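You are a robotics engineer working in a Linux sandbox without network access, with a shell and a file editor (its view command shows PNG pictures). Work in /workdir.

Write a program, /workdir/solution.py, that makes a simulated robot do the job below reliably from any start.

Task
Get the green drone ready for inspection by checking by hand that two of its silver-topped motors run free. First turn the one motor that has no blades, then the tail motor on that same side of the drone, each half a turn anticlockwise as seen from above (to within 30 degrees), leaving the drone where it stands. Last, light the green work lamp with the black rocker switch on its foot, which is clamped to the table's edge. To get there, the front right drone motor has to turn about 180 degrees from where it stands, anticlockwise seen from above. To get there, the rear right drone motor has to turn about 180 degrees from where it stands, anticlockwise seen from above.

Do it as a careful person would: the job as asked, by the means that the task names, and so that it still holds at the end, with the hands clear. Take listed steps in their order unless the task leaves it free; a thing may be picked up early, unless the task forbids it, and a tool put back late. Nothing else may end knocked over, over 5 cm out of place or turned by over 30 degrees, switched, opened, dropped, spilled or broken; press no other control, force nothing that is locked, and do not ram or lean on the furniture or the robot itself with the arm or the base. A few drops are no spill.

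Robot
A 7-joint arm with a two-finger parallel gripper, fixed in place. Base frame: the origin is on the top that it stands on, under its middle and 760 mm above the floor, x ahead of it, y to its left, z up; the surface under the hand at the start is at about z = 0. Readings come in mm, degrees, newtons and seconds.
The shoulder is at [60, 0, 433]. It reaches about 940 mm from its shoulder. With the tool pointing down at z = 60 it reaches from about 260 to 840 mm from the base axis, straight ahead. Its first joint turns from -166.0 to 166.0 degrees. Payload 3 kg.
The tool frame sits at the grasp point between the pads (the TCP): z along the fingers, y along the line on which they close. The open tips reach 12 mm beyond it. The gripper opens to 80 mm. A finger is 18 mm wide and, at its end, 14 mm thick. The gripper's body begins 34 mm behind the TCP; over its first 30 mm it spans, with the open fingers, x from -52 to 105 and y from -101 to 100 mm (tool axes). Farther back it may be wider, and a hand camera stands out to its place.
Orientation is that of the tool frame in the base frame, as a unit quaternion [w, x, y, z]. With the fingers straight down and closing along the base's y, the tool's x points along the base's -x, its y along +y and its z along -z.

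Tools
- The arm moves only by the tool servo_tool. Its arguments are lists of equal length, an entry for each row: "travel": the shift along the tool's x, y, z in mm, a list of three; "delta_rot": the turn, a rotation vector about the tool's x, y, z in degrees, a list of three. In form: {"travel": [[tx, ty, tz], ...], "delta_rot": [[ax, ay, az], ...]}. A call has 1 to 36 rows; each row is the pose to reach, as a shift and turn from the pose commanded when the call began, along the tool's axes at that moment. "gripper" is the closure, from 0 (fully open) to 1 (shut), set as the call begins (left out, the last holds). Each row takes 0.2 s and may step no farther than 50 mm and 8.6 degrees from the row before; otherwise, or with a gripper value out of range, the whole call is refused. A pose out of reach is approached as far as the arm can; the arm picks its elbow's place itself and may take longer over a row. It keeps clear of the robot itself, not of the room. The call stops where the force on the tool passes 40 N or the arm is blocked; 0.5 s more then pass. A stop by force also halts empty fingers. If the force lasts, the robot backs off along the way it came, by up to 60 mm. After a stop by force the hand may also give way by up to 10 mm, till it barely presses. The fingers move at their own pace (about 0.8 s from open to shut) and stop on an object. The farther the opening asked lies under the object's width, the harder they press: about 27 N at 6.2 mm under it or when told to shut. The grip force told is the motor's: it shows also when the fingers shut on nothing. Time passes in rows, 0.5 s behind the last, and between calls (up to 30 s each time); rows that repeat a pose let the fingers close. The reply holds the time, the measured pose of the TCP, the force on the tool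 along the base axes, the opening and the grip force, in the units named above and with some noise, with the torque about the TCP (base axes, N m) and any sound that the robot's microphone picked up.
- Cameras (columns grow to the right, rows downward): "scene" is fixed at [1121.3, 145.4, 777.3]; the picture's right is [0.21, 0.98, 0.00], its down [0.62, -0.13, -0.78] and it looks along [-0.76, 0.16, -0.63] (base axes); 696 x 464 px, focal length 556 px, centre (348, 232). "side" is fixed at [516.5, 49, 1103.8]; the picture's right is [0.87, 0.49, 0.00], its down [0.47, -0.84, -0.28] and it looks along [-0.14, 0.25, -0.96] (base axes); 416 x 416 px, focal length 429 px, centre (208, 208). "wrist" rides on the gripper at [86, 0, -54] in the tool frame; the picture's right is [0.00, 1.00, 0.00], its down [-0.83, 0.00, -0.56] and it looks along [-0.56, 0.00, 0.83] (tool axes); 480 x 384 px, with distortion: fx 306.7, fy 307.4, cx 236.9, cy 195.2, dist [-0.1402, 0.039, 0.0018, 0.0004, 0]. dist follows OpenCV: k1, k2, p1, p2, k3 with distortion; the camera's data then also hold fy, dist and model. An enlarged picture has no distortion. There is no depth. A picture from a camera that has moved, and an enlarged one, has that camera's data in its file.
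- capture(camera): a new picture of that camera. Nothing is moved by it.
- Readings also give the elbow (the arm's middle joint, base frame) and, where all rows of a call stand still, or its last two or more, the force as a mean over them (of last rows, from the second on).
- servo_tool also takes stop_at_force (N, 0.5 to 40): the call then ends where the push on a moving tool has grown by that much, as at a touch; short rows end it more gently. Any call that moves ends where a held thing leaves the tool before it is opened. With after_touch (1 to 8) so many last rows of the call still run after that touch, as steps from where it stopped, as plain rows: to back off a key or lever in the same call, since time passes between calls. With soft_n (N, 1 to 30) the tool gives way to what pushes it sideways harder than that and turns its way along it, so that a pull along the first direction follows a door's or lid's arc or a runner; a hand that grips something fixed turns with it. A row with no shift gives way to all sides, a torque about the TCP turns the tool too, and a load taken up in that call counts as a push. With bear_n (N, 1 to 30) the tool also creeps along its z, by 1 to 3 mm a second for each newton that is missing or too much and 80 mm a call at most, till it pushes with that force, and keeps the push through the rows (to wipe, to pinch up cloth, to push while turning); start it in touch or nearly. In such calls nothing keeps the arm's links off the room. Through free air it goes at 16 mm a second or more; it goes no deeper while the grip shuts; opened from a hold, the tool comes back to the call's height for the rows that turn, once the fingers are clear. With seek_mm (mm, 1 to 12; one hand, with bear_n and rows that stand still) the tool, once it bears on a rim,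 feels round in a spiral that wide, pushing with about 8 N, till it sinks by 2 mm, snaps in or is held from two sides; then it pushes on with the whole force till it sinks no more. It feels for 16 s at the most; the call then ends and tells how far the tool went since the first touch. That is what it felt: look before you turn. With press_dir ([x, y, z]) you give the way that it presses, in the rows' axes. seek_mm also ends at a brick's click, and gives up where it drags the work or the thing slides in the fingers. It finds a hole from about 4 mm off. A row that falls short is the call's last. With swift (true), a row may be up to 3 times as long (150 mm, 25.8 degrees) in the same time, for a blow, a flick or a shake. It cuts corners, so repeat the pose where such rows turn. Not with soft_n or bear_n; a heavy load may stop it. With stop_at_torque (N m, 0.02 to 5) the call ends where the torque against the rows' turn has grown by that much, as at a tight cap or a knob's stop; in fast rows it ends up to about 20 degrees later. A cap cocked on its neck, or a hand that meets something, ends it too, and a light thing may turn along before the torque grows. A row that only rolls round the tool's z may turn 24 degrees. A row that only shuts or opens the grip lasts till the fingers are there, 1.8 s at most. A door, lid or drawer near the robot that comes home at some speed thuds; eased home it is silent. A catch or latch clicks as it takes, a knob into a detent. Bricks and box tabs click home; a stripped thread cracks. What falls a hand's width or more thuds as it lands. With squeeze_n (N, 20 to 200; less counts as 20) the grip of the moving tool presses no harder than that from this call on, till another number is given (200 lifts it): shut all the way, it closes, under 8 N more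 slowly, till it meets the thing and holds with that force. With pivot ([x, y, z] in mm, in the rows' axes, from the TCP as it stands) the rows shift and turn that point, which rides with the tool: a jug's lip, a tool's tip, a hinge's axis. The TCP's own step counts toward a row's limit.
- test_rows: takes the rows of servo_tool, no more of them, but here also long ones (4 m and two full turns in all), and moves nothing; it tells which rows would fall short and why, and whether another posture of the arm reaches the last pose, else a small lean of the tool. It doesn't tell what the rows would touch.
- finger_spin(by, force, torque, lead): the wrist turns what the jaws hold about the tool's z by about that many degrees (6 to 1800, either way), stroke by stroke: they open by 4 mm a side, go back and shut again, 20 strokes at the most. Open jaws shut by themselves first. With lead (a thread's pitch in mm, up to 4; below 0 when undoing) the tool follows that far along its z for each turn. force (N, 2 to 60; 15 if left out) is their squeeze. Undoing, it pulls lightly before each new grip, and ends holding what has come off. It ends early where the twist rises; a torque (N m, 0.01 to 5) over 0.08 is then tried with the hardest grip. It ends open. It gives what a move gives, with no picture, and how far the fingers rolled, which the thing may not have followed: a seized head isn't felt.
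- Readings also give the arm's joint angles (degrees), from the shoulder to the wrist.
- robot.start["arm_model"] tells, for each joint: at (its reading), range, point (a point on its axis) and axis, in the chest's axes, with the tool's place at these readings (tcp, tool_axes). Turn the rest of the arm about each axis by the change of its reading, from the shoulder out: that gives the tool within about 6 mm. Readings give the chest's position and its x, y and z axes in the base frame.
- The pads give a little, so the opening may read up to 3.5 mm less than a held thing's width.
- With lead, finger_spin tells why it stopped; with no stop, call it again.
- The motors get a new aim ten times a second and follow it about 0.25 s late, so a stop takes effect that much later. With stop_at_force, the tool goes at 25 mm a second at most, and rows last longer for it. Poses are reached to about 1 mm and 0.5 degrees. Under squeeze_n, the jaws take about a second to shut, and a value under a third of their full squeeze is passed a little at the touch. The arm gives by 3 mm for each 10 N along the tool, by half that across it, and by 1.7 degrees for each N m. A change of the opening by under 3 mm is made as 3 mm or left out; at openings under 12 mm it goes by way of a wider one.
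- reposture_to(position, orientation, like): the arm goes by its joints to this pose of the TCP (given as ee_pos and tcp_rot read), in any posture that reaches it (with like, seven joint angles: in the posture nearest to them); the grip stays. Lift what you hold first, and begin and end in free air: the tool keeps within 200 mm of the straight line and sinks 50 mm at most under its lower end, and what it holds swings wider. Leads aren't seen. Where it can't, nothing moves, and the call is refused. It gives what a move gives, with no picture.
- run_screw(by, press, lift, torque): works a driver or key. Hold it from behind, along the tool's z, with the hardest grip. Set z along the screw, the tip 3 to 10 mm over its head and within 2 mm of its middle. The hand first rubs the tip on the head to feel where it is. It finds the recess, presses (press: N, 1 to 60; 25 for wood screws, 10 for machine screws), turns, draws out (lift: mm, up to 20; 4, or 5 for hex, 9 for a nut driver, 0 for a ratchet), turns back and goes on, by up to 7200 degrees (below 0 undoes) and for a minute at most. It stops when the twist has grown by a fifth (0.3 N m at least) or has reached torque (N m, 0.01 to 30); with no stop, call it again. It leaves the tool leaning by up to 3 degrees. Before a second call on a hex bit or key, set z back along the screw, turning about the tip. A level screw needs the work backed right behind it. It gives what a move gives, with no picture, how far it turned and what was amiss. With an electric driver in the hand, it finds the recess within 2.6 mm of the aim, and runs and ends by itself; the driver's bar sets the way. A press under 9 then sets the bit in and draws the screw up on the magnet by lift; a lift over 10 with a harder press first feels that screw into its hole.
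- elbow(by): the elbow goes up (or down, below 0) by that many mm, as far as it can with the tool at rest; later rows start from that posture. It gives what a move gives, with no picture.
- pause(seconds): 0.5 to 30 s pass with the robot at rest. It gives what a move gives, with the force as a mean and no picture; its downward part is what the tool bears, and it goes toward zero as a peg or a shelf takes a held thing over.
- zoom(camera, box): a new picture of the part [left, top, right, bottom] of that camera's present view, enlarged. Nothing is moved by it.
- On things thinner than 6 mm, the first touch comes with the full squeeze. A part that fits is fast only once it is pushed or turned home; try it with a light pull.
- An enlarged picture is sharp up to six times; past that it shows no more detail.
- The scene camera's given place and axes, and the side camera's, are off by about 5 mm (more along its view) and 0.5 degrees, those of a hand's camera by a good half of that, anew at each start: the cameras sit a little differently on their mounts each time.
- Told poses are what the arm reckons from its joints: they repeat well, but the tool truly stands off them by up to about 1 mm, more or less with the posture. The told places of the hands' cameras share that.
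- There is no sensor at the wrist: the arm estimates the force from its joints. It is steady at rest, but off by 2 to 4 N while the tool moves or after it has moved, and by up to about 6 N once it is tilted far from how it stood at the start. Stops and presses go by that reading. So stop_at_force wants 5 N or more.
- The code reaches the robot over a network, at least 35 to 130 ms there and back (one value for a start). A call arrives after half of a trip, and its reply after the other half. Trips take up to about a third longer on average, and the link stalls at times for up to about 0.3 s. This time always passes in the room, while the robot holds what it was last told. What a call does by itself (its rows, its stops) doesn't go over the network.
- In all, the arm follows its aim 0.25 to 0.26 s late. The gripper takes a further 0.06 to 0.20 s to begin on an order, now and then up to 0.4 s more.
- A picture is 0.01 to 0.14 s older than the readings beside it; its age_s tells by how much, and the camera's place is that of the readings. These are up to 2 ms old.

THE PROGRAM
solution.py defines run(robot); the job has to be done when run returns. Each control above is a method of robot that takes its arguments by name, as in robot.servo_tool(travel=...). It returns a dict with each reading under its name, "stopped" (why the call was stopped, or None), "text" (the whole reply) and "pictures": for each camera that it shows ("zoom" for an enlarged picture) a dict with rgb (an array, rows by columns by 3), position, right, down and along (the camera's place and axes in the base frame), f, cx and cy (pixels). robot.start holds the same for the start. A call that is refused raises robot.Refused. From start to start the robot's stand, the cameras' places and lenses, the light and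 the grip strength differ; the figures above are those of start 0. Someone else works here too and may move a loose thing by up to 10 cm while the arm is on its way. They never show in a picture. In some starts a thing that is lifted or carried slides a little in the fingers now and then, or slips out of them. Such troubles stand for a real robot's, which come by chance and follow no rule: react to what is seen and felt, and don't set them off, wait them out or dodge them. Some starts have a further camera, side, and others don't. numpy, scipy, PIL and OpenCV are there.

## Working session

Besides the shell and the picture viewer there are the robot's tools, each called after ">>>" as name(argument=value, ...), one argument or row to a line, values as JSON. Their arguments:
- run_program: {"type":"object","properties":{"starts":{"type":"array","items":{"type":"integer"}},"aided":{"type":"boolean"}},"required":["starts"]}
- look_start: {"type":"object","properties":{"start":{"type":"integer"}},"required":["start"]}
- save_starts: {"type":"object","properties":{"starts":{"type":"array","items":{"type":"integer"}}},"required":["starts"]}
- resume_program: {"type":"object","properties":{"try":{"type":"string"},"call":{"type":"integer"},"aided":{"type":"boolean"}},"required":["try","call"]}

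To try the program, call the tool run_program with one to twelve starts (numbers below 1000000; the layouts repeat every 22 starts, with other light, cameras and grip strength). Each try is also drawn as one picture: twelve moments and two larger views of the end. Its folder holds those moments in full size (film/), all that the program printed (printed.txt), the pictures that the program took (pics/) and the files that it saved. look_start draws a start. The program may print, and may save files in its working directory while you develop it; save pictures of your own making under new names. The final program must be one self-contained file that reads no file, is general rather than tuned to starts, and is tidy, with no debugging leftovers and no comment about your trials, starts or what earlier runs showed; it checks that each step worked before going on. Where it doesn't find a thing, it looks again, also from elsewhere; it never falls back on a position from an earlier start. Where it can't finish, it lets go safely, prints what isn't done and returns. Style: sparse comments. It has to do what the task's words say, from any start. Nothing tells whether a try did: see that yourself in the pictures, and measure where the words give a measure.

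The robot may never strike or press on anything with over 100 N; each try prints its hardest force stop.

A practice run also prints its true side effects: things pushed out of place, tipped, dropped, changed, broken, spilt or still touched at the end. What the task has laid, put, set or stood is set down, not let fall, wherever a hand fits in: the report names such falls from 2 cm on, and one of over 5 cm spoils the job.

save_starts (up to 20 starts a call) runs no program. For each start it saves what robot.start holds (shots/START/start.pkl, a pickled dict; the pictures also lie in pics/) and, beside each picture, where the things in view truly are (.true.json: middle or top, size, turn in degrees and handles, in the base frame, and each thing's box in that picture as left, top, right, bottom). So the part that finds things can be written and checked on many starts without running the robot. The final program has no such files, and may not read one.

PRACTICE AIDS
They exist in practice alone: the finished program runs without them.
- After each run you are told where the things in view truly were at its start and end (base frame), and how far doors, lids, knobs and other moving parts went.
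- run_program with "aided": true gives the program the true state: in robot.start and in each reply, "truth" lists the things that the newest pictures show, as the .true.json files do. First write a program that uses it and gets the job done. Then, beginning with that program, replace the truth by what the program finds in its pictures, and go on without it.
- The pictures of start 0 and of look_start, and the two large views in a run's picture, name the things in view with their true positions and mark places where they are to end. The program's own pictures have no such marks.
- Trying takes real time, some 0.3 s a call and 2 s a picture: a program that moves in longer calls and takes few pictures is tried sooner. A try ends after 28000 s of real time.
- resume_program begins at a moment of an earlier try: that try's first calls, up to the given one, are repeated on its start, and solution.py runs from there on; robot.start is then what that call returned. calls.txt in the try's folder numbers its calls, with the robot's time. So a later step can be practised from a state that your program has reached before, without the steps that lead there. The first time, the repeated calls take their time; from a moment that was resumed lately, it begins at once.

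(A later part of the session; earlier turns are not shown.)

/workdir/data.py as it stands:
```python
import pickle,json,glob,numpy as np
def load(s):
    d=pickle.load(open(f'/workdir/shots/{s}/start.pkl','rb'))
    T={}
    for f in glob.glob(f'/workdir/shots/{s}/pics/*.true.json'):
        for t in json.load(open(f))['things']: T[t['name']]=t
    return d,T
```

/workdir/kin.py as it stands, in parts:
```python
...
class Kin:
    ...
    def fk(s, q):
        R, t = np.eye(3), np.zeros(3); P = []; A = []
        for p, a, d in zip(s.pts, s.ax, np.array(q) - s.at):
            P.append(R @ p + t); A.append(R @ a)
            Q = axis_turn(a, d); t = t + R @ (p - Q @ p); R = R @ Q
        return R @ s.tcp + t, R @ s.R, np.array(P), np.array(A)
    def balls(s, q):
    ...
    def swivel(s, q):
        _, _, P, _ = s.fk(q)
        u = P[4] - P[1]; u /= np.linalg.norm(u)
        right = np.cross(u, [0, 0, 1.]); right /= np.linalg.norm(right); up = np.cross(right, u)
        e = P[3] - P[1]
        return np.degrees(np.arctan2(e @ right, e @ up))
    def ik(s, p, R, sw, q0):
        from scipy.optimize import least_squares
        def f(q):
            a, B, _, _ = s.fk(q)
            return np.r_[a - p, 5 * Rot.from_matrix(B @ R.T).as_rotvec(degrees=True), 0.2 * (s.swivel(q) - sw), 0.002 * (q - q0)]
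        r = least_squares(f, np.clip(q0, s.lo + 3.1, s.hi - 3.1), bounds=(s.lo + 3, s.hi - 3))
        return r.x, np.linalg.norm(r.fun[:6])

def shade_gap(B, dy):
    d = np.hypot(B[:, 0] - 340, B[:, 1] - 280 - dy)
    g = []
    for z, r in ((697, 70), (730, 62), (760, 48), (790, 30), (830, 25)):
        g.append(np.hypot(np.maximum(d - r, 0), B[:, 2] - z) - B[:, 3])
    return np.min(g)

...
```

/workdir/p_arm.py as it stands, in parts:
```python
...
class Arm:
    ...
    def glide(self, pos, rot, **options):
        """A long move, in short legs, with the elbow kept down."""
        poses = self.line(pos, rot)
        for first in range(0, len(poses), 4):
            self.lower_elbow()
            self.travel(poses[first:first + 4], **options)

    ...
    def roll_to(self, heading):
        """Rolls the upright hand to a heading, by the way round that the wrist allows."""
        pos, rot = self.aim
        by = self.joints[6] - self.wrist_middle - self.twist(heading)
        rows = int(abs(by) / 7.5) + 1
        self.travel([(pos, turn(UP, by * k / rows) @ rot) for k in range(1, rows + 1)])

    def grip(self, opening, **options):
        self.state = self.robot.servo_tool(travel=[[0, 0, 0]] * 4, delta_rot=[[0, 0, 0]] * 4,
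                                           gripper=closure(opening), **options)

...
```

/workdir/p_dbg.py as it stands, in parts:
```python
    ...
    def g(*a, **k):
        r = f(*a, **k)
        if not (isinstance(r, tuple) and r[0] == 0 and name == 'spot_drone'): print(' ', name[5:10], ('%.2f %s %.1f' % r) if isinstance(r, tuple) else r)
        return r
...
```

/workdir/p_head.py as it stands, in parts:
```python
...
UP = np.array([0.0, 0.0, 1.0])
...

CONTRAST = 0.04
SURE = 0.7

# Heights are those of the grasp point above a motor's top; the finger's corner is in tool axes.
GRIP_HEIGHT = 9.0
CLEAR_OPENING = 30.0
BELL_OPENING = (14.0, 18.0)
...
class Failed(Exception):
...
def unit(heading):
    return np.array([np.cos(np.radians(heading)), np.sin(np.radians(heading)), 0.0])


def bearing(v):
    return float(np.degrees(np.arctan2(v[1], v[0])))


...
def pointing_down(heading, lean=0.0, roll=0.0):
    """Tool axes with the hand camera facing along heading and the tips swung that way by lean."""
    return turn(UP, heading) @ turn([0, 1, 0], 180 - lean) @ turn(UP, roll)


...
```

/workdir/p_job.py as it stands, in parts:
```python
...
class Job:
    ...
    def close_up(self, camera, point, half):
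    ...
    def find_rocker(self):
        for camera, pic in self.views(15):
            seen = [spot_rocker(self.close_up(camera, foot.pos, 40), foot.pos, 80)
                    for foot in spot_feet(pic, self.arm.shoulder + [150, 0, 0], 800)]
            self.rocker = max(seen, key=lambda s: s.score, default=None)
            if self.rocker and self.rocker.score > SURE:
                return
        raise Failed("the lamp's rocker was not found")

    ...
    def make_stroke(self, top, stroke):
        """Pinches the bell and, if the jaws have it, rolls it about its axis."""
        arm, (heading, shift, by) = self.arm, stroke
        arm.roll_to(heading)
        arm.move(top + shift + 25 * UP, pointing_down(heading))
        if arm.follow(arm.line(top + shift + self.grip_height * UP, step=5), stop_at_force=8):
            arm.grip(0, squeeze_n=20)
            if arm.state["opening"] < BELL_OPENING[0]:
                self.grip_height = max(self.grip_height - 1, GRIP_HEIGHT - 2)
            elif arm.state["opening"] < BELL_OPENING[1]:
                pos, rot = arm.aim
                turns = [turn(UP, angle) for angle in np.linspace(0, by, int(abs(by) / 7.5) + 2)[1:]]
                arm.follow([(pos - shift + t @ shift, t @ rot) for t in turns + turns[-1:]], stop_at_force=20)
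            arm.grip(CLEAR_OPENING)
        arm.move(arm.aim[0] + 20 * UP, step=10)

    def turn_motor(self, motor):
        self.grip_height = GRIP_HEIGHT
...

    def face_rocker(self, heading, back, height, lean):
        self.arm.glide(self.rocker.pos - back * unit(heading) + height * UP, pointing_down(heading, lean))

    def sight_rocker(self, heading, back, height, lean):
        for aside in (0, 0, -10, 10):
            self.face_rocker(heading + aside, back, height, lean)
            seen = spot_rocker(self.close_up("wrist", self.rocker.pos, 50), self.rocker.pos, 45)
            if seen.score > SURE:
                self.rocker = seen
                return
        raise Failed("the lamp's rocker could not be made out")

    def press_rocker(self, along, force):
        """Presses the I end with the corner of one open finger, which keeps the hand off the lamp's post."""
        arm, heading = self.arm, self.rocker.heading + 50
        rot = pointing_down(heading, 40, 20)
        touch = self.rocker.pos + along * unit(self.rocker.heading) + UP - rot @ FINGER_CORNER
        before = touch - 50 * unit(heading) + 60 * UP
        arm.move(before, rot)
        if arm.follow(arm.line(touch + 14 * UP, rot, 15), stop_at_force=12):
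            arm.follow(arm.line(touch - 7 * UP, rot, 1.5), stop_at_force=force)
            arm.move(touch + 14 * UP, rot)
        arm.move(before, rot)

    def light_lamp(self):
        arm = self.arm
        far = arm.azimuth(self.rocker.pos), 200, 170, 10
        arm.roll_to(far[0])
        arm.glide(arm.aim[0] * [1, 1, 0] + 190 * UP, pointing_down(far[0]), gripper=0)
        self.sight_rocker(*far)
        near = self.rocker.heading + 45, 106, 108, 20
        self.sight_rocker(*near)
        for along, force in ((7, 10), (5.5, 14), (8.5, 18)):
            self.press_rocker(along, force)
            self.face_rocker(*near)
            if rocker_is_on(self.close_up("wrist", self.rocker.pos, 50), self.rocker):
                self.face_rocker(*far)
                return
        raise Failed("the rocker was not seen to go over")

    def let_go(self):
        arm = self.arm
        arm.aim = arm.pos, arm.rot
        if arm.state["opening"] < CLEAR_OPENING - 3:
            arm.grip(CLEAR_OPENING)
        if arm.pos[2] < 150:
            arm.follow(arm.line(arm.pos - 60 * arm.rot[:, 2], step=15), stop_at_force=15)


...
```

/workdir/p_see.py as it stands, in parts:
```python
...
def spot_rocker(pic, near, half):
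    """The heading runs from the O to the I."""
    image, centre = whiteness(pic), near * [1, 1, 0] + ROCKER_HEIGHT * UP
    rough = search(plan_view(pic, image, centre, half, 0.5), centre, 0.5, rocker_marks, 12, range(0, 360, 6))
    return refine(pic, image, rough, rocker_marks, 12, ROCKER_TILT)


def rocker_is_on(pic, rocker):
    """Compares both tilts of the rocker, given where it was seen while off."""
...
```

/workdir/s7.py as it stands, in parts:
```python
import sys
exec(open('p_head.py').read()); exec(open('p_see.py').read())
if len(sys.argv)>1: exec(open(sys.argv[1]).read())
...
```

>>> run_program(
  starts=[45,19],
)

```text
start 45: the program ran to its end; ended at 236 s after 171 calls; force stops 0; side effects: none; picture: runs/023_start45/film.png
truly, at the start (base frame, mm): front right drone motor middle [445.0, -2.0, 48.0], turned to 0.0 degrees (shut 0.0, open 360.0); rear right drone motor middle [482.0, -120.0, 34.0], turned to 0.0 degrees (shut 0.0, open 360.0); work lamp switch middle [570.0, 560.0, 28.0], turned to -0.0 degrees (shut 0.0, open 20.0); front right drone arm middle [437.0, -7.0, 35.0], turned to 90.0 degrees (shut 0.0, open 90.0); lens filter middle [498.0, 32.0, 23.0], turned 21.0 degrees; lens filter middle [510.0, 2.0, 22.0], turned 21.0 degrees; drone power button middle [377.0, -49.0, 44.0], slid to -0.0 (shut 0.0, open 2.0); lens filter middle [524.0, 42.0, 20.0], turned 21.0 degrees; lens filter middle [536.0, 12.0, 18.0], turned 22.0 degrees; battery catch middle [530.0, -46.0, 18.0], slid to -0.0 (shut 0.0, open 2.0); filter case middle [534.0, 28.0, 16.0], turned 21.0 degrees; plain right-hand rear propeller middle [473.0, -136.0, 42.0], turned to 0.0 degrees (shut 0.0, open 360.0); plain right-hand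 rear propeller middle [473.0, -136.0, 40.0], turned to 0.0 degrees (shut 0.0, open 360.0); drone battery middle [498.0, -42.0, 10.0], turned -6.0 degrees; lens filter middle [550.0, 53.0, 16.0], turned 21.0 degrees; rear right drone arm middle [459.0, -114.0, 26.0], turned to 52.0 degrees (shut 0.0, open 52.0)
truly, at the end (base frame, mm): front right drone motor middle [450.0, -1.0, 48.0], turned to 185.2 degrees (shut 0.0, open 360.0); rear right drone motor middle [485.0, -119.0, 34.0], turned to 177.6 degrees (shut 0.0, open 360.0); work lamp switch middle [570.0, 560.0, 28.0], turned to 20.0 degrees (shut 0.0, open 20.0); green work lamp plug middle [573.0, 400.0, 58.0], turned -90.0 degrees; rubber stamp middle [380.0, 490.0, 39.0], turned -10.0 degrees; pen middle [425.0, 370.0, 5.0], turned -98.0 degrees; dusting brush middle [355.0, 360.0, 8.0], turned -87.0 degrees; green work lamp cord middle [547.0, 452.0, 6.0]; throttle stick middle [231.0, 390.0, 50.0], turned to -0.0 degrees (shut 0.0, open 25.0); ink pad middle [420.0, 600.0, 8.0], turned -90.0 degrees; yaw stick middle [245.0, 275.0, 50.0], turned to -0.0 degrees (shut 0.0, open 25.0); black usb plug middle [539.0, 242.0, 4.0], turned 130.0 degrees; drone remote middle [225.0, 331.0, 16.0], turned -83.0 degrees; remote's POWER button middle [186.0, 382.0, 33.0], slid to -0.0 (shut 0.0, open 2.0); remote's MOTORS button middle [190.0, 354.0, 33.0], slid to -0.0 (shut 0.0, open 2.0); remote's LEVEL button middle [193.0, 327.0, 33.0], slid to -0.0 (shut 0.0, open 2.0)
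truly, parts that move: front right drone motor turns from 0 (shut) to 360 (open) degrees: 0 at the start, 0 to 185.2 on the way, 185.2 at the end; rear right drone motor turns from 0 (shut) to 360 (open) degrees: 0 at the start, -0.3 to 177.6 on the way, 177.6 at the end; work lamp switch turns from 0 (shut) to 20 (open) degrees: -0 at the start, -0 to 20 on the way, 20 at the end; front right drone arm turns from 0 (shut) to 90 (open) degrees: 90 at the start, 89.7 to 90 on the way, 89.9 at the end; drone power button slides from 0 (shut) to 2 (open) mm: -0 at the start, -0 to -0 on the way, -0 at the end; battery catch slides from 0 (shut) to 2 (open) mm: -0 at the start, -0 to -0 on the way, -0 at the end; plain right-hand rear propeller turns from 0 (shut) to 360 (open) degrees: 0 at the start, 0 to 0 on the way, -0 at the end; plain right-hand rear propeller turns from 0 (shut) to 360 (open) degrees: 0 at the start, 0 to 0 on the way, 0 at the end
  rocke 0.73 [582.9 570.9  30. ] -0.1
  drone 0.64 [592.8 528.5  35. ] 355.4
  drone 0.85 [390.2 -72.7  35. ] 106.4
  SHIFT 100 305
  drone 0.84 [390.5 -74.1  35. ] 107.9
  drone 0.87 [390.7 -73.   35. ] 107.3
  bare_ 0.89 [438.2   2.1  52. ] 127.8
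  bare_ 0.92 [445.9   7.1  52. ] 127.2
  bare_ 0.89 [455.   -0.6  52. ] 127.5
  bias [8.6 1.3 0. ]
  bare_ 0.93 [446.3  -1.2  52. ] 127.1
  bare_ 0.86 [446.2  -1.2  52. ] 127.5
  grip 15.3 [446.5  -1.2  61.1] j7 2.0 mid 104 t 77.0
  SHIFT 100 425
  bare_ 0.55 [498.8  93.   52. ] 95.9
  drone 0.88 [382.8 -70.9  35. ] 107.5
  drone 0.88 [383.8 -69.5  35. ] 106.8
  bare_ 0.88 [447.2  -1.7  52. ] 37.2
  bare_ 0.89 [446.9  -1.3  52. ] 37.4
  grip 15.3 [446.8  -1.2  63.5] j7 1.8 mid 105 t 117.7
  follow False stopped in row 7: the held thing left the tool; the commanded pose is now the measured one None [446.7  -1.4  64.2] [447.   -1.4  63.5] [-1.1, 0.6, 1.8]
  bare_ 0.93 [449.9  -1.8  52. ] 70.9
  bare_ 0.90 [449.4  -1.4  52. ] 70.4
  grip 15.3 [448.9  -1.5  63.2] j7 -14.3 mid 105 t 132.9
  bare_ 0.92 [451.3  -2.3  52. ] 130.2
  bare_ 0.93 [451.   -2.4  52. ] 129.9
  blade 0.62 [ 483.8 -120.9   38. ] -35.4
  blade 0.53 [ 483.8 -121.1   38. ] -34.9
  grip 15.5 [ 485.2 -116.    46.5] j7 -31.0 mid 86 t 156.2
  SHIFT 100 785
  blade 0.00 [526.1 -30.5  38. ] 0.0
  drone 0.88 [386. -70.  35.] 106.2
  drone 0.88 [386.5 -68.4  35. ] 105.7
  blade 0.59 [ 485.1 -120.5   38. ] 58.2
  blade 0.60 [ 484.5 -119.9   38. ] 58.8
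  grip 15.5 [ 479.1 -118.8   46.7] j7 55.5 mid 86 t 198.7
  blade 0.48 [ 485.  -119.4   38. ] 144.0
  blade 0.45 [ 484.7 -119.5   38. ] 144.0
  rocke 0.82 [571.8 561.3  30. ] -0.3
  rocke 0.88 [570.6 560.3  30. ] -0.2
  follow True None click [551.4 598.4  53.3] [551.2 598.5  49.8] [-0.4, -2.2, 7.8]
  r_is_ True

start 19: the program ran to its end; ended at 235 s after 162 calls; force stops 0; side effects: none; picture: runs/023_start19/film.png
truly, at the start (base frame, mm): front right drone motor middle [445.0, 48.0, 48.0], turned to 0.0 degrees (shut 0.0, open 360.0); rear right drone motor middle [482.0, -69.0, 34.0], turned to 0.0 degrees (shut 0.0, open 360.0); work lamp switch middle [570.0, 610.0, 28.0], turned to -0.0 degrees (shut 0.0, open 20.0); throttle stick middle [231.0, 440.0, 50.0], turned to -0.0 degrees (shut 0.0, open 25.0); remote's POWER button middle [186.0, 432.0, 33.0], slid to -0.0 (shut 0.0, open 2.0); remote's MOTORS button middle [190.0, 405.0, 33.0], slid to -0.0 (shut 0.0, open 2.0); camera tilt slider middle [215.0, 396.0, 36.0], slid to 0.0 (shut 0.0, open 32.0); remote's LEVEL button middle [193.0, 377.0, 33.0], slid to -0.0 (shut 0.0, open 2.0); remote's COMPASS button middle [197.0, 349.0, 33.0], slid to -0.0 (shut 0.0, open 2.0); yaw stick middle [245.0, 325.0, 50.0], turned to -0.0 degrees (shut 0.0, open 25.0); remote's PHOTO button middle [200.0, 321.0, 33.0], slid to -0.0 (shut 0.0, open 2.0); drone remote middle [225.0, 381.0, 16.0], turned -83.0 degrees; usb stick middle [32.0, 554.0, 9.0], turned 6.0 degrees; parts tray middle [32.0, 627.0, 18.0], turned 0.0 degrees; memory card middle [-35.0, 554.0, 5.0], turned 3.0 degrees; service card middle [250.0, 630.0, 0.0], turned -86.0 degrees
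truly, at the end (base frame, mm): front right drone motor middle [444.0, 51.0, 48.0], turned to 177.7 degrees (shut 0.0, open 360.0); rear right drone motor middle [482.0, -66.0, 34.0], turned to 180.9 degrees (shut 0.0, open 360.0); work lamp switch middle [570.0, 610.0, 28.0], turned to 20.0 degrees (shut 0.0, open 20.0); green work lamp plug middle [573.0, 450.0, 58.0], turned -90.0 degrees; pen middle [425.0, 420.0, 5.0], turned -98.0 degrees; rubber stamp middle [380.0, 540.0, 39.0], turned -10.0 degrees; dusting brush middle [355.0, 410.0, 8.0], turned -87.0 degrees; green work lamp cord middle [547.0, 502.0, 6.0]; throttle stick middle [231.0, 440.0, 50.0], turned to -0.0 degrees (shut 0.0, open 25.0); black usb plug middle [539.0, 292.0, 4.0], turned 130.0 degrees; ink pad middle [420.0, 650.0, 8.0], turned -90.0 degrees; yaw stick middle [245.0, 325.0, 50.0], turned to -0.0 degrees (shut 0.0, open 25.0); drone remote middle [225.0, 381.0, 16.0], turned -83.0 degrees; remote's COMPASS button middle [197.0, 349.0, 33.0], slid to -0.0 (shut 0.0, open 2.0); blue pry stick middle [454.0, 203.0, 3.0], turned 99.0 degrees; remote's PHOTO button middle [200.0, 321.0, 33.0], slid to -0.0 (shut 0.0, open 2.0)
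truly, parts that move: front right drone motor turns from 0 (shut) to 360 (open) degrees: 0 at the start, -0.3 to 177.8 on the way, 177.7 at the end; rear right drone motor turns from 0 (shut) to 360 (open) degrees: 0 at the start, 0 to 180.9 on the way, 180.9 at the end; work lamp switch turns from 0 (shut) to 20 (open) degrees: -0 at the start, -0 to 20 on the way, 20 at the end; throttle stick turns from 0 (shut) to 25 (open) degrees: -0 at the start, -0 to -0 on the way, -0 at the end; remote's POWER button slides from 0 (shut) to 2 (open) mm: -0 at the start, -0 to -0 on the way, -0 at the end; remote's MOTORS button slides from 0 (shut) to 2 (open) mm: -0 at the start, -0 to -0 on the way, -0 at the end; camera tilt slider slides from 0 (shut) to 32 (open) mm: 0 at the start, 0 to 0 on the way, 0 at the end; remote's LEVEL button slides from 0 (shut) to 2 (open) mm: -0 at the start, -0 to -0 on the way, -0 at the end
  rocke 0.83 [568.1 611.4  30. ] 0.1
  drone 0.67 [575.1 603.8  35. ] 3.1
  drone 0.85 [380.9 -20.5  35. ] 106.8
  SHIFT 100 157
  drone 0.85 [381.3 -20.3  35. ] 106.8
  drone 0.86 [382.1 -20.8  35. ] 107.6
  bare_ 0.93 [445.3  47.   52. ] 128.0
  bare_ 0.97 [444.1  46.8  52. ] 127.6
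  bare_ 0.95 [443.6  48.1  52. ] 127.9
  bias [-0.8 -0.7  0. ]
  bare_ 0.97 [444.3  47.7  52. ] 127.6
  bare_ 0.92 [444.6  47.7  52. ] 127.6
  grip 15.3 [445.   48.2  61.3] j7 2.6 mid 112 t 70.9
  SHIFT 100 277
  bare_ 0.18 [440.4 -32.1  52. ] 33.5
  drone 0.84 [381.9 -22.4  35. ] 107.7
  drone 0.86 [382.6 -21.3  35. ] 108.1
  bare_ 0.94 [444.2  47.8  52. ] 37.4
  bare_ 0.93 [444.4  47.8  52. ] 37.5
  grip 15.6 [443.9  47.5  63.2] j7 2.4 mid 112 t 114.2
  follow False stopped in row 9: the held thing left the tool; the commanded pose is now the measured one None [444.1  47.1  64.3] [444.2  47.6  63.5] [-1.0, -0.4, -0.2]
  bare_ 0.97 [443.9  49.1  52. ] 96.3
  bare_ 0.97 [443.7  49.3  52. ] 96.2
  grip 15.6 [444.3  49.7  63.4] j7 -26.9 mid 113 t 130.0
  bare_ 0.96 [443.   49.6  52. ] 126.2
  bare_ 0.97 [443.3  49.6  52. ] 126.2
  blade 0.60 [482.5 -67.8  38. ] -30.3
  blade 0.54 [482.4 -67.9  38. ] -30.7
  grip 15.6 [483.5 -62.6  47.1] j7 -26.0 mid 95 t 151.3
  SHIFT 100 637
  blade 0.13 [ 510.7 -146.2   38. ] -172.5
  drone 0.85 [382.  -20.9  35. ] 108.1
  drone 0.86 [382.4 -19.9  35. ] 108.2
  blade 0.57 [481.5 -67.4  38. ] 61.0
  blade 0.60 [481.2 -67.3  38. ] 61.6
  grip 15.6 [476.4 -66.4  46.8] j7 58.9 mid 93 t 196.3
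  blade 0.51 [480.5 -67.5  38. ] 149.9
  blade 0.49 [480.6 -67.7  38. ] 150.6
  rocke 0.90 [568.8 610.   30. ] 0.2
  rocke 0.95 [569.6 610.   30. ] 0.2
  follow True None click [549.8 648.8  53.9] [549.9 648.1  49.8] [-1.9, -1.1, 7.6]
  r_is_ True
```

```bash
cd /workdir && python3 - <<'EOF'
s=open('p_job.py').read()
s=s.replace('''            if arm.state["opening"] < BELL_OPENING[0]:
                self.grip_height = max(self.grip_height - 1, GRIP_HEIGHT - 2)
            elif arm.state["opening"] < BELL_OPENING[1]:
''','''            if BELL_OPENING[0] < arm.state["opening"] < BELL_OPENING[1]:
''')
s=s.replace('''stop_at_force=20)
            arm.grip(CLEAR_OPENING)
''','''stop_at_force=20)
            if arm.state["opening"] <= BELL_OPENING[0]:
                self.grip_height = max(self.grip_height - 1, GRIP_HEIGHT - 2)
            arm.grip(CLEAR_OPENING)
''')
a=s.index('    def face_rocker('); b=s.index('    def press_rocker(')
s=s[:a]+'''    def sight_rocker(self, heading, back, height, lean):
        """Finds the rocker with the hand camera and gives the pose from which it was seen."""
        for farther in (0, 0, 20, 40):
            near = self.rocker.pos
            pose = near - (back + farther) * unit(heading) + (height + farther) * UP, pointing_down(heading, lean)
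            self.arm.glide(*pose)
            seen = spot_rocker(self.close_up("wrist", near, 50), near, 45)
            if seen.score > ROCKER_SCORE:
                self.rocker = seen
                return pose
        raise Failed("the lamp's rocker could not be made out")

'''+s[b:]
a=s.index('    def light_lamp('); b=s.index('    def let_go(')
s=s[:a]+'''    def light_lamp(self):
        arm, azimuth = self.arm, self.arm.azimuth(self.rocker.pos)
        arm.roll_to(azimuth)
        arm.glide(arm.aim[0] * [1, 1, 0] + 190 * UP, pointing_down(azimuth), gripper=0)
        far = self.sight_rocker(azimuth, 200, 170, 10)
        near = self.sight_rocker(self.rocker.heading + 45, 106, 108, 20)
        for along, force in ((7, 10), (5.5, 14), (8.5, 18)):
            self.press_rocker(along, force)
            arm.glide(*near)
            if rocker_is_on(self.close_up("wrist", self.rocker.pos, 50), self.rocker):
                arm.glide(*far)
                return
        raise Failed("the rocker was not seen to go over")

'''+s[b:]
s=s.replace("self.rocker.score > SURE","self.rocker.score > ROCKER_SCORE").replace("score > SURE","score > DRONE_SCORE")
open('p_job.py','w').write(s)
s=open('p_head.py').read()
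s=s.replace("CONTRAST = 0.04\nSURE = 0.7\n","CONTRAST = 0.04\nDRONE_SCORE = 0.7\nROCKER_SCORE = 0.62\n")
open('p_head.py','w').write(s)
EOF
cat > p_log.py <<'EOF'


_run = run
def run(robot):
    import pickle
    L = []
    class R:
        Refused = robot.Refused; start = robot.start
        def __getattr__(s, n):
            def f(**k):
                r = getattr(robot, n)(**k)
                L.append((n, r.get('joint angles'), r.get('ee_pos'), r.get('tcp_rot'), r.get('wrist_force'), r.get('stopped'))); return r
            return f
    _run(R())
    pickle.dump((L, {k: v for k, v in robot.start.items() if k != 'pictures'}), open('log.pkl', 'wb'))
EOF
cat p_head.py p_see.py p_arm.py p_job.py p_log.py > solution.py && python3 -c "import solution" && python3 -m pyflakes solution.py; awk 'length>120' solution.py
```

```text
                L.append((n, r.get('joint angles'), r.get('ee_pos'), r.get('tcp_rot'), r.get('wrist_force'), r.get('stopped'))); return r
python3.13: No module named pyflakes
```

>>> run_program(
  starts=[101,105,112],
)

```text
start 101: the program ran to its end; ended at 151 s after 107 calls; force stops 0; side effects: none; picture: runs/024_start101/film.png
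truly, at the start (base frame, mm): front right drone motor middle [445.0, -2.0, 48.0], turned to 0.0 degrees (shut 0.0, open 360.0); work lamp switch middle [570.0, 560.0, 28.0], turned to -0.0 degrees (shut 0.0, open 20.0); throttle stick middle [231.0, 390.0, 50.0], turned to -0.0 degrees (shut 0.0, open 25.0); remote's POWER button middle [186.0, 382.0, 33.0], slid to -0.0 (shut 0.0, open 2.0); remote's MOTORS button middle [190.0, 354.0, 33.0], slid to -0.0 (shut 0.0, open 2.0); camera tilt slider middle [215.0, 345.0, 36.0], slid to 0.0 (shut 0.0, open 32.0); remote's LEVEL button middle [193.0, 327.0, 33.0], slid to -0.0 (shut 0.0, open 2.0); remote's COMPASS button middle [197.0, 299.0, 33.0], slid to -0.0 (shut 0.0, open 2.0); yaw stick middle [245.0, 275.0, 50.0], turned to -0.0 degrees (shut 0.0, open 25.0); remote's PHOTO button middle [200.0, 271.0, 33.0], slid to -0.0 (shut 0.0, open 2.0); drone remote middle [225.0, 331.0, 16.0], turned -83.0 degrees; usb stick middle [32.0, 504.0, 9.0], turned 6.0 degrees; parts tray middle [32.0, 577.0, 18.0], turned 0.0 degrees; dusting brush middle [355.0, 360.0, 8.0], turned -87.0 degrees; service card middle [250.0, 580.0, 0.0], turned -86.0 degrees; rubber stamp middle [380.0, 490.0, 39.0], turned -10.0 degrees
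truly, at the end (base frame, mm): front right drone motor middle [442.0, 2.0, 48.0], turned to 179.7 degrees (shut 0.0, open 360.0); rear right drone motor middle [484.0, -114.0, 34.0], turned to 176.6 degrees (shut 0.0, open 360.0); work lamp switch middle [570.0, 560.0, 28.0], turned to 20.0 degrees (shut 0.0, open 20.0); rubber stamp middle [380.0, 490.0, 39.0], turned -10.0 degrees; green work lamp plug middle [573.0, 400.0, 58.0], turned -90.0 degrees; pen middle [425.0, 370.0, 5.0], turned -98.0 degrees; dusting brush middle [355.0, 360.0, 8.0], turned -87.0 degrees; green work lamp cord middle [547.0, 452.0, 6.0]; throttle stick middle [231.0, 390.0, 50.0], turned to -0.0 degrees (shut 0.0, open 25.0); ink pad middle [420.0, 600.0, 8.0], turned -90.0 degrees; yaw stick middle [245.0, 275.0, 50.0], turned to -0.0 degrees (shut 0.0, open 25.0); black usb plug middle [539.0, 242.0, 4.0], turned 130.0 degrees; drone remote middle [225.0, 331.0, 16.0], turned -83.0 degrees; service card middle [250.0, 580.0, 0.0], turned -86.0 degrees; blue pry stick middle [454.0, 153.0, 3.0], turned 99.0 degrees; black usb lead middle [536.0, 167.0, 2.0]
truly, parts that move: front right drone motor turns from 0 (shut) to 360 (open) degrees: 0 at the start, 0 to 179.7 on the way, 179.7 at the end; work lamp switch turns from 0 (shut) to 20 (open) degrees: -0 at the start, -0 to 20 on the way, 20 at the end; throttle stick turns from 0 (shut) to 25 (open) degrees: -0 at the start, -0 to -0 on the way, -0 at the end; remote's POWER button slides from 0 (shut) to 2 (open) mm: -0 at the start, -0 to -0 on the way, -0 at the end; remote's MOTORS button slides from 0 (shut) to 2 (open) mm: -0 at the start, -0 to -0 on the way, -0 at the end; camera tilt slider slides from 0 (shut) to 32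 (open) mm: 0 at the start, 0 to 0 on the way, 0 at the end; remote's LEVEL button slides from 0 (shut) to 2 (open) mm: -0 at the start, -0 to -0 on the way, -0 at the end; remote's COMPASS button slides from 0 (shut) to 2 (open) mm: -0 at the start, -0 to -0 on the way, -0 at the end

start 105: the program ran to its end; ended at 152 s after 110 calls; force stops 0; side effects: none; picture: runs/024_start105/film.png
truly, at the start (base frame, mm): front right drone motor middle [445.0, 48.0, 48.0], turned to 0.0 degrees (shut 0.0, open 360.0); rear right drone motor middle [482.0, -70.0, 34.0], turned to 0.0 degrees (shut 0.0, open 360.0); work lamp switch middle [570.0, 610.0, 28.0], turned to -0.0 degrees (shut 0.0, open 20.0); yaw stick middle [245.0, 325.0, 50.0], turned to -0.0 degrees (shut 0.0, open 25.0); blue pry stick middle [454.0, 203.0, 3.0], turned 99.0 degrees; white usb lead middle [426.0, 121.0, 7.0]; small black plug middle [472.0, 172.0, 3.0], turned -155.0 degrees; white usb plug middle [463.0, 149.0, 4.0], turned 15.0 degrees; small white plug middle [444.0, 128.0, 3.0], turned -41.0 degrees; dusting brush middle [355.0, 410.0, 8.0], turned -87.0 degrees; small screwdriver middle [490.0, 145.0, 4.0], turned 24.0 degrees; throttle stick middle [231.0, 440.0, 50.0], turned to -0.0 degrees (shut 0.0, open 25.0); front right drone arm middle [437.0, 43.0, 35.0], turned to 90.0 degrees (shut 0.0, open 90.0); drone remote middle [225.0, 381.0, 16.0], turned -83.0 degrees; black usb lead middle [536.0, 217.0, 2.0]; black usb plug middle [539.0, 292.0, 4.0], turned 130.0 degrees
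truly, at the end (base frame, mm): front right drone motor middle [442.0, 48.0, 48.0], turned to 179.9 degrees (shut 0.0, open 360.0); work lamp switch middle [570.0, 610.0, 28.0], turned to 20.0 degrees (shut 0.0, open 20.0); green work lamp plug middle [573.0, 450.0, 58.0], turned -90.0 degrees; rubber stamp middle [380.0, 540.0, 39.0], turned -10.0 degrees; pen middle [425.0, 420.0, 5.0], turned -98.0 degrees; dusting brush middle [355.0, 410.0, 8.0], turned -87.0 degrees; green work lamp cord middle [548.0, 502.0, 6.0]; ink pad middle [420.0, 650.0, 8.0], turned -90.0 degrees; black usb plug middle [539.0, 292.0, 4.0], turned 130.0 degrees; yaw stick middle [245.0, 325.0, 50.0], turned to -0.0 degrees (shut 0.0, open 25.0); drone remote middle [225.0, 381.0, 16.0], turned -83.0 degrees; service card middle [250.0, 630.0, 0.0], turned -86.0 degrees; blue pry stick middle [454.0, 203.0, 3.0], turned 99.0 degrees; black usb lead middle [536.0, 217.0, 2.0]; white usb plug middle [463.0, 149.0, 4.0], turned 15.0 degrees; small screwdriver middle [490.0, 145.0, 4.0], turned 24.0 degrees
truly, parts that move: front right drone motor turns from 0 (shut) to 360 (open) degrees: 0 at the start, -0.1 to 179.9 on the way, 179.9 at the end; rear right drone motor turns from 0 (shut) to 360 (open) degrees: 0 at the start, 0 to 179.3 on the way, 179.3 at the end; work lamp switch turns from 0 (shut) to 20 (open) degrees: -0 at the start, -0 to 20 on the way, 20 at the end; yaw stick turns from 0 (shut) to 25 (open) degrees: -0 at the start, -0 to -0 on the way, -0 at the end; throttle stick turns from 0 (shut) to 25 (open) degrees: -0 at the start, -0 to -0 on the way, -0 at the end; front right drone arm turns from 0 (shut) to 90 (open) degrees: 90 at the start, 88.9 to 90 on the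 way, 90 at the end; front left drone motor turns from 0 (shut) to 360 (open) degrees: -0 at the start, -0 to -0 on the way, -0 at the end; drone power button slides from 0 (shut) to 2 (open) mm: -0 at the start, -0 to -0 on the way, -0 at the end

start 112: the program ran to its end; ended at 146 s after 107 calls; force stops 0; side effects: none; picture: runs/024_start112/film.png
truly, at the start (base frame, mm): front right drone motor middle [445.0, 48.0, 48.0], turned to 0.0 degrees (shut 0.0, open 360.0); rear right drone motor middle [482.0, -70.0, 34.0], turned to 0.0 degrees (shut 0.0, open 360.0); work lamp switch middle [570.0, 610.0, 28.0], turned to -0.0 degrees (shut 0.0, open 20.0); front right drone arm middle [437.0, 43.0, 35.0], turned to 90.0 degrees (shut 0.0, open 90.0); lens filter middle [498.0, 82.0, 23.0], turned 21.0 degrees; lens filter middle [524.0, 92.0, 20.0], turned 21.0 degrees; white usb plug middle [463.0, 149.0, 4.0], turned 15.0 degrees; lens filter middle [510.0, 52.0, 22.0], turned 21.0 degrees; white usb lead middle [426.0, 121.0, 7.0]; small screwdriver middle [490.0, 145.0, 4.0], turned 24.0 degrees; small white plug middle [444.0, 128.0, 3.0], turned -41.0 degrees; small black plug middle [472.0, 172.0, 3.0], turned -155.0 degrees; lens filter middle [550.0, 103.0, 16.0], turned 21.0 degrees; filter case middle [534.0, 78.0, 16.0], turned 21.0 degrees; drone power button middle [377.0, 1.0, 44.0], slid to -0.0 (shut 0.0, open 2.0); lens filter middle [536.0, 62.0, 18.0], turned 22.0 degrees
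truly, at the end (base frame, mm): front right drone motor middle [440.0, 52.0, 48.0], turned to 179.2 degrees (shut 0.0, open 360.0); rear right drone motor middle [482.0, -65.0, 34.0], turned to 178.9 degrees (shut 0.0, open 360.0); work lamp switch middle [570.0, 610.0, 28.0], turned to 20.0 degrees (shut 0.0, open 20.0); green work lamp plug middle [573.0, 450.0, 58.0], turned -90.0 degrees; pen middle [425.0, 420.0, 5.0], turned -98.0 degrees; rubber stamp middle [380.0, 540.0, 39.0], turned -10.0 degrees; green work lamp cord middle [548.0, 502.0, 6.0]; dusting brush middle [355.0, 410.0, 8.0], turned -87.0 degrees; black usb plug middle [539.0, 292.0, 4.0], turned 130.0 degrees; throttle stick middle [231.0, 440.0, 50.0], turned to -0.0 degrees (shut 0.0, open 25.0); ink pad middle [420.0, 650.0, 8.0], turned -90.0 degrees; yaw stick middle [245.0, 325.0, 50.0], turned to -0.0 degrees (shut 0.0, open 25.0); drone remote middle [225.0, 381.0, 16.0], turned -83.0 degrees; black usb lead middle [536.0, 217.0, 2.0]; remote's MOTORS button middle [190.0, 404.0, 33.0], slid to -0.0 (shut 0.0, open 2.0); remote's POWER button middle [186.0, 432.0, 33.0], slid to -0.0 (shut 0.0, open 2.0)
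truly, parts that move: front right drone motor turns from 0 (shut) to 360 (open) degrees: 0 at the start, -1.1 to 179.2 on the way, 179.2 at the end; rear right drone motor turns from 0 (shut) to 360 (open) degrees: 0 at the start, 0 to 178.9 on the way, 178.9 at the end; work lamp switch turns from 0 (shut) to 20 (open) degrees: -0 at the start, -0 to 20 on the way, 20 at the end; front right drone arm turns from 0 (shut) to 90 (open) degrees: 90 at the start, 89.8 to 90 on the way, 90 at the end; drone power button slides from 0 (shut) to 2 (open) mm: -0 at the start, -0 to -0 on the way, -0 at the end; plain right-hand front propeller turns from 0 (shut) to 360 (open) degrees: -0 at the start, -0 to -0 on the way, -0 at the end; plain right-hand front propeller turns from 0 (shut) to 360 (open) degrees: -0 at the start, -0 to -0 on the way, -0 at the end; front left drone motor turns from 0 (shut) to 360 (open) degrees: -0 at the start, -0 to -0 on the way, -0 at the end
```

```bash
cd /workdir && cat > s13.py <<'EOF'
import pickle,numpy as np,glob,sys
from kin import *
np.set_printoptions(precision=0,suppress=True,linewidth=200)
for s,dy in ((101,-100),(105,-50),(112,-50)):
    L,st=pickle.load(open(f'runs/024_start{s}/log.pkl','rb')); K=Kin(st)
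    Q=np.array([st['joint angles']]+[l[1] for l in L if l[1]])
    G=[]
    for i,(a,b) in enumerate(zip(Q,Q[1:])):
        G.append(min(shade_gap(K.balls(a+(b-a)*t),dy) for t in np.linspace(0,1,5)))
    G=np.array(G); i=G.argmin(); P=[l for l in L if l[1]]
    margin=np.minimum(Q-K.lo,K.hi-Q).min(0)
    low=min((K.balls(q)[:-4,2]-K.balls(q)[:-4,3]).min() for q in Q)
    print(s,'least shade gap %.0f at call'%G.min(),i,P[i][0],P[i][2],'first',G[:8],'| joint margins',margin,'| lowest link %.0f'%low,'| max force %.1f'%max(np.linalg.norm(l[4]) for l in P))
    print('  ',np.sort(G)[:15], np.argsort(G)[:15])
EOF
python3 s13.py
```

```text
101 least shade gap 53 at call 0 servo_tool [131.2, 327.4, 235.1] first [ 53.  62. 131. 131. 109. 203. 236. 237.] | joint margins [48. 13. 70.  6. 36. 56. 22.] | lowest link 97 | max force 10.2
   [ 53.  54.  54.  62.  89.  89.  99. 102. 109. 116. 131. 131. 152. 157. 175.] [ 0 82 83  1 76 75 84 77  4 81  3  2 78 74 80]
105 least shade gap 45 at call 0 servo_tool [319.5, 210.4, 235.0] first [ 45.  86. 127. 127. 127. 201. 229. 229.] | joint margins [57. 10. 68.  6. 42. 53. 25.] | lowest link 94 | max force 5.3
   [ 45.  86. 101. 111. 113. 116. 120. 120. 121. 127. 127. 127. 162. 176. 185.] [ 0  1 84 83 76 75 82 81 77  2  3  4 78 74 80]
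112 least shade gap 16 at call 0 servo_tool [373.4, 116.7, 235.5] first [ 16.  98. 129. 128. 128. 205. 236. 237.] | joint margins [55. 10. 68.  6. 41. 56. 24.] | lowest link 95 | max force 9.4
   [ 16.  98. 106. 111. 121. 124. 127. 127. 128. 128. 129. 129. 165. 177. 190.] [ 0  1 84 83 76 77 82 81  3  4  2 75 78 74 80]
```

View /workdir/runs/024_start101/film.png

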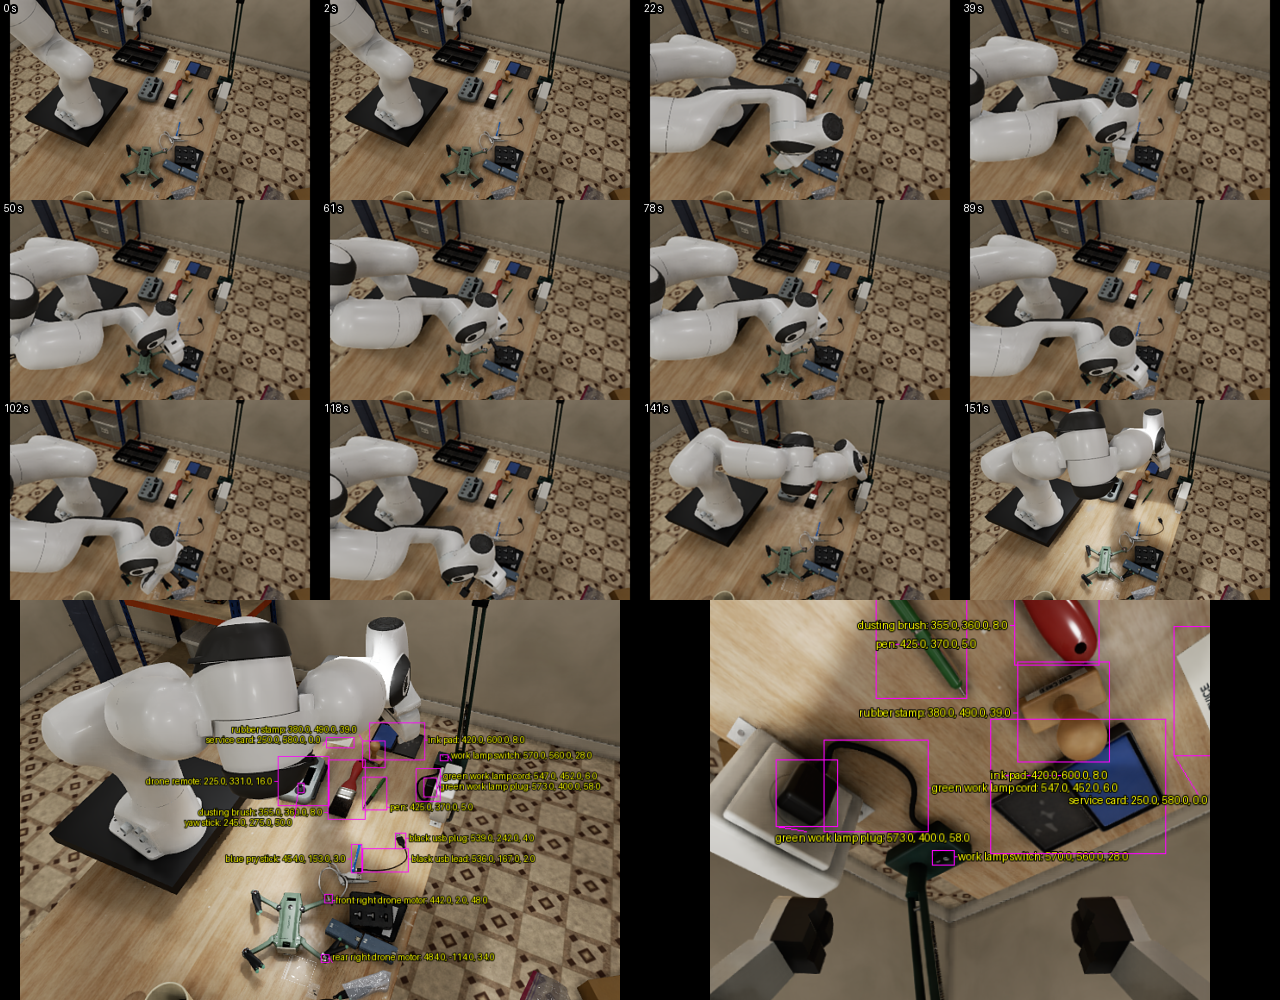

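```bash
cd /workdir && cat > s14.py <<'EOF'
import pickle,numpy as np
from kin import *
from data import load
exec(open('p_head.py').read())
np.set_printoptions(precision=0,suppress=True,linewidth=200)
out=[]
for s in range(40):
    d,T=load(s); dy=T['work lamp switch']['centre'][1]-660; K=Kin(d); q=np.array(d['joint angles']); p0,R,_,_=K.fk(q); sw=K.swivel(q)
    sh=K.pts[1]*[1,1,0]; hub=sh+335*unit(bearing(p0-sh))+235*UP; g=[]
    for t in np.linspace(0,1,9):
        q,_=K.ik(p0+(hub-p0)*t,R,sw,q); g.append(shade_gap(K.balls(q),dy))
    out.append((s,g[0],min(g)))
out=np.array(out); print(out[np.argsort(out[:,2])[:10]].tolist().__repr__()[:0], np.round(out[np.argsort(out[:,2])[:10]]).tolist())
for s,dy in ((101,-100),(105,-50),(112,-50)):
    L,st=pickle.load(open(f'runs/024_start{s}/log.pkl','rb')); K=Kin(st)
    Q=np.array([l[1] for l in L if l[1]]); r={}
    for name,(x,y,rad,z) in dict(mug=(290,-222,60,98),stamp=(380,590,30,80),remote=(230,431,80,62),socket=(590,500,75,105),pole=(600,662,14,600)).items():
        best=(1e9,)
        for i,q in enumerate(Q):
            B=K.balls(q); g=np.hypot(np.maximum(np.hypot(B[:,0]-x,B[:,1]-y-dy)-rad,0),np.maximum(B[:,2]-z,0))-B[:,3]
            best=min(best,(round(g.min()),i,int(g.argmin())))
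        r[name]=best
    i=np.argmin([(K.balls(q)[:-4,2]-K.balls(q)[:-4,3]).min() for q in Q]); B=K.balls(Q[i])[:-4]
    print(s,r,'lowest',i,B[(B[:,2]-B[:,3]).argmin()])
EOF
python3 s14.py
```

```text
 [[14.0, -42.0, -42.0], [23.0, -20.0, -20.0], [3.0, -12.0, -12.0], [1.0, -10.0, -10.0], [7.0, -8.0, -8.0], [35.0, -7.0, -7.0], [28.0, 5.0, 5.0], [10.0, 6.0, 6.0], [20.0, 7.0, 7.0], [38.0, 8.0, 8.0]]
101 {'mug': (143, 52, 15), 'stamp': (57, 79, 18), 'remote': (126, 79, 18), 'socket': (23, 79, 15), 'pole': (32, 80, 22)} lowest 79 [451. 403. 145.  48.]
105 {'mug': (138, 63, 15), 'stamp': (47, 79, 18), 'remote': (116, 79, 18), 'socket': (18, 79, 15), 'pole': (30, 78, 22)} lowest 79 [440. 457. 142.  48.]
112 {'mug': (139, 63, 15), 'stamp': (44, 79, 18), 'remote': (115, 79, 18), 'socket': (20, 79, 15), 'pole': (32, 78, 22)} lowest 79 [436. 461. 143.  48.]
```

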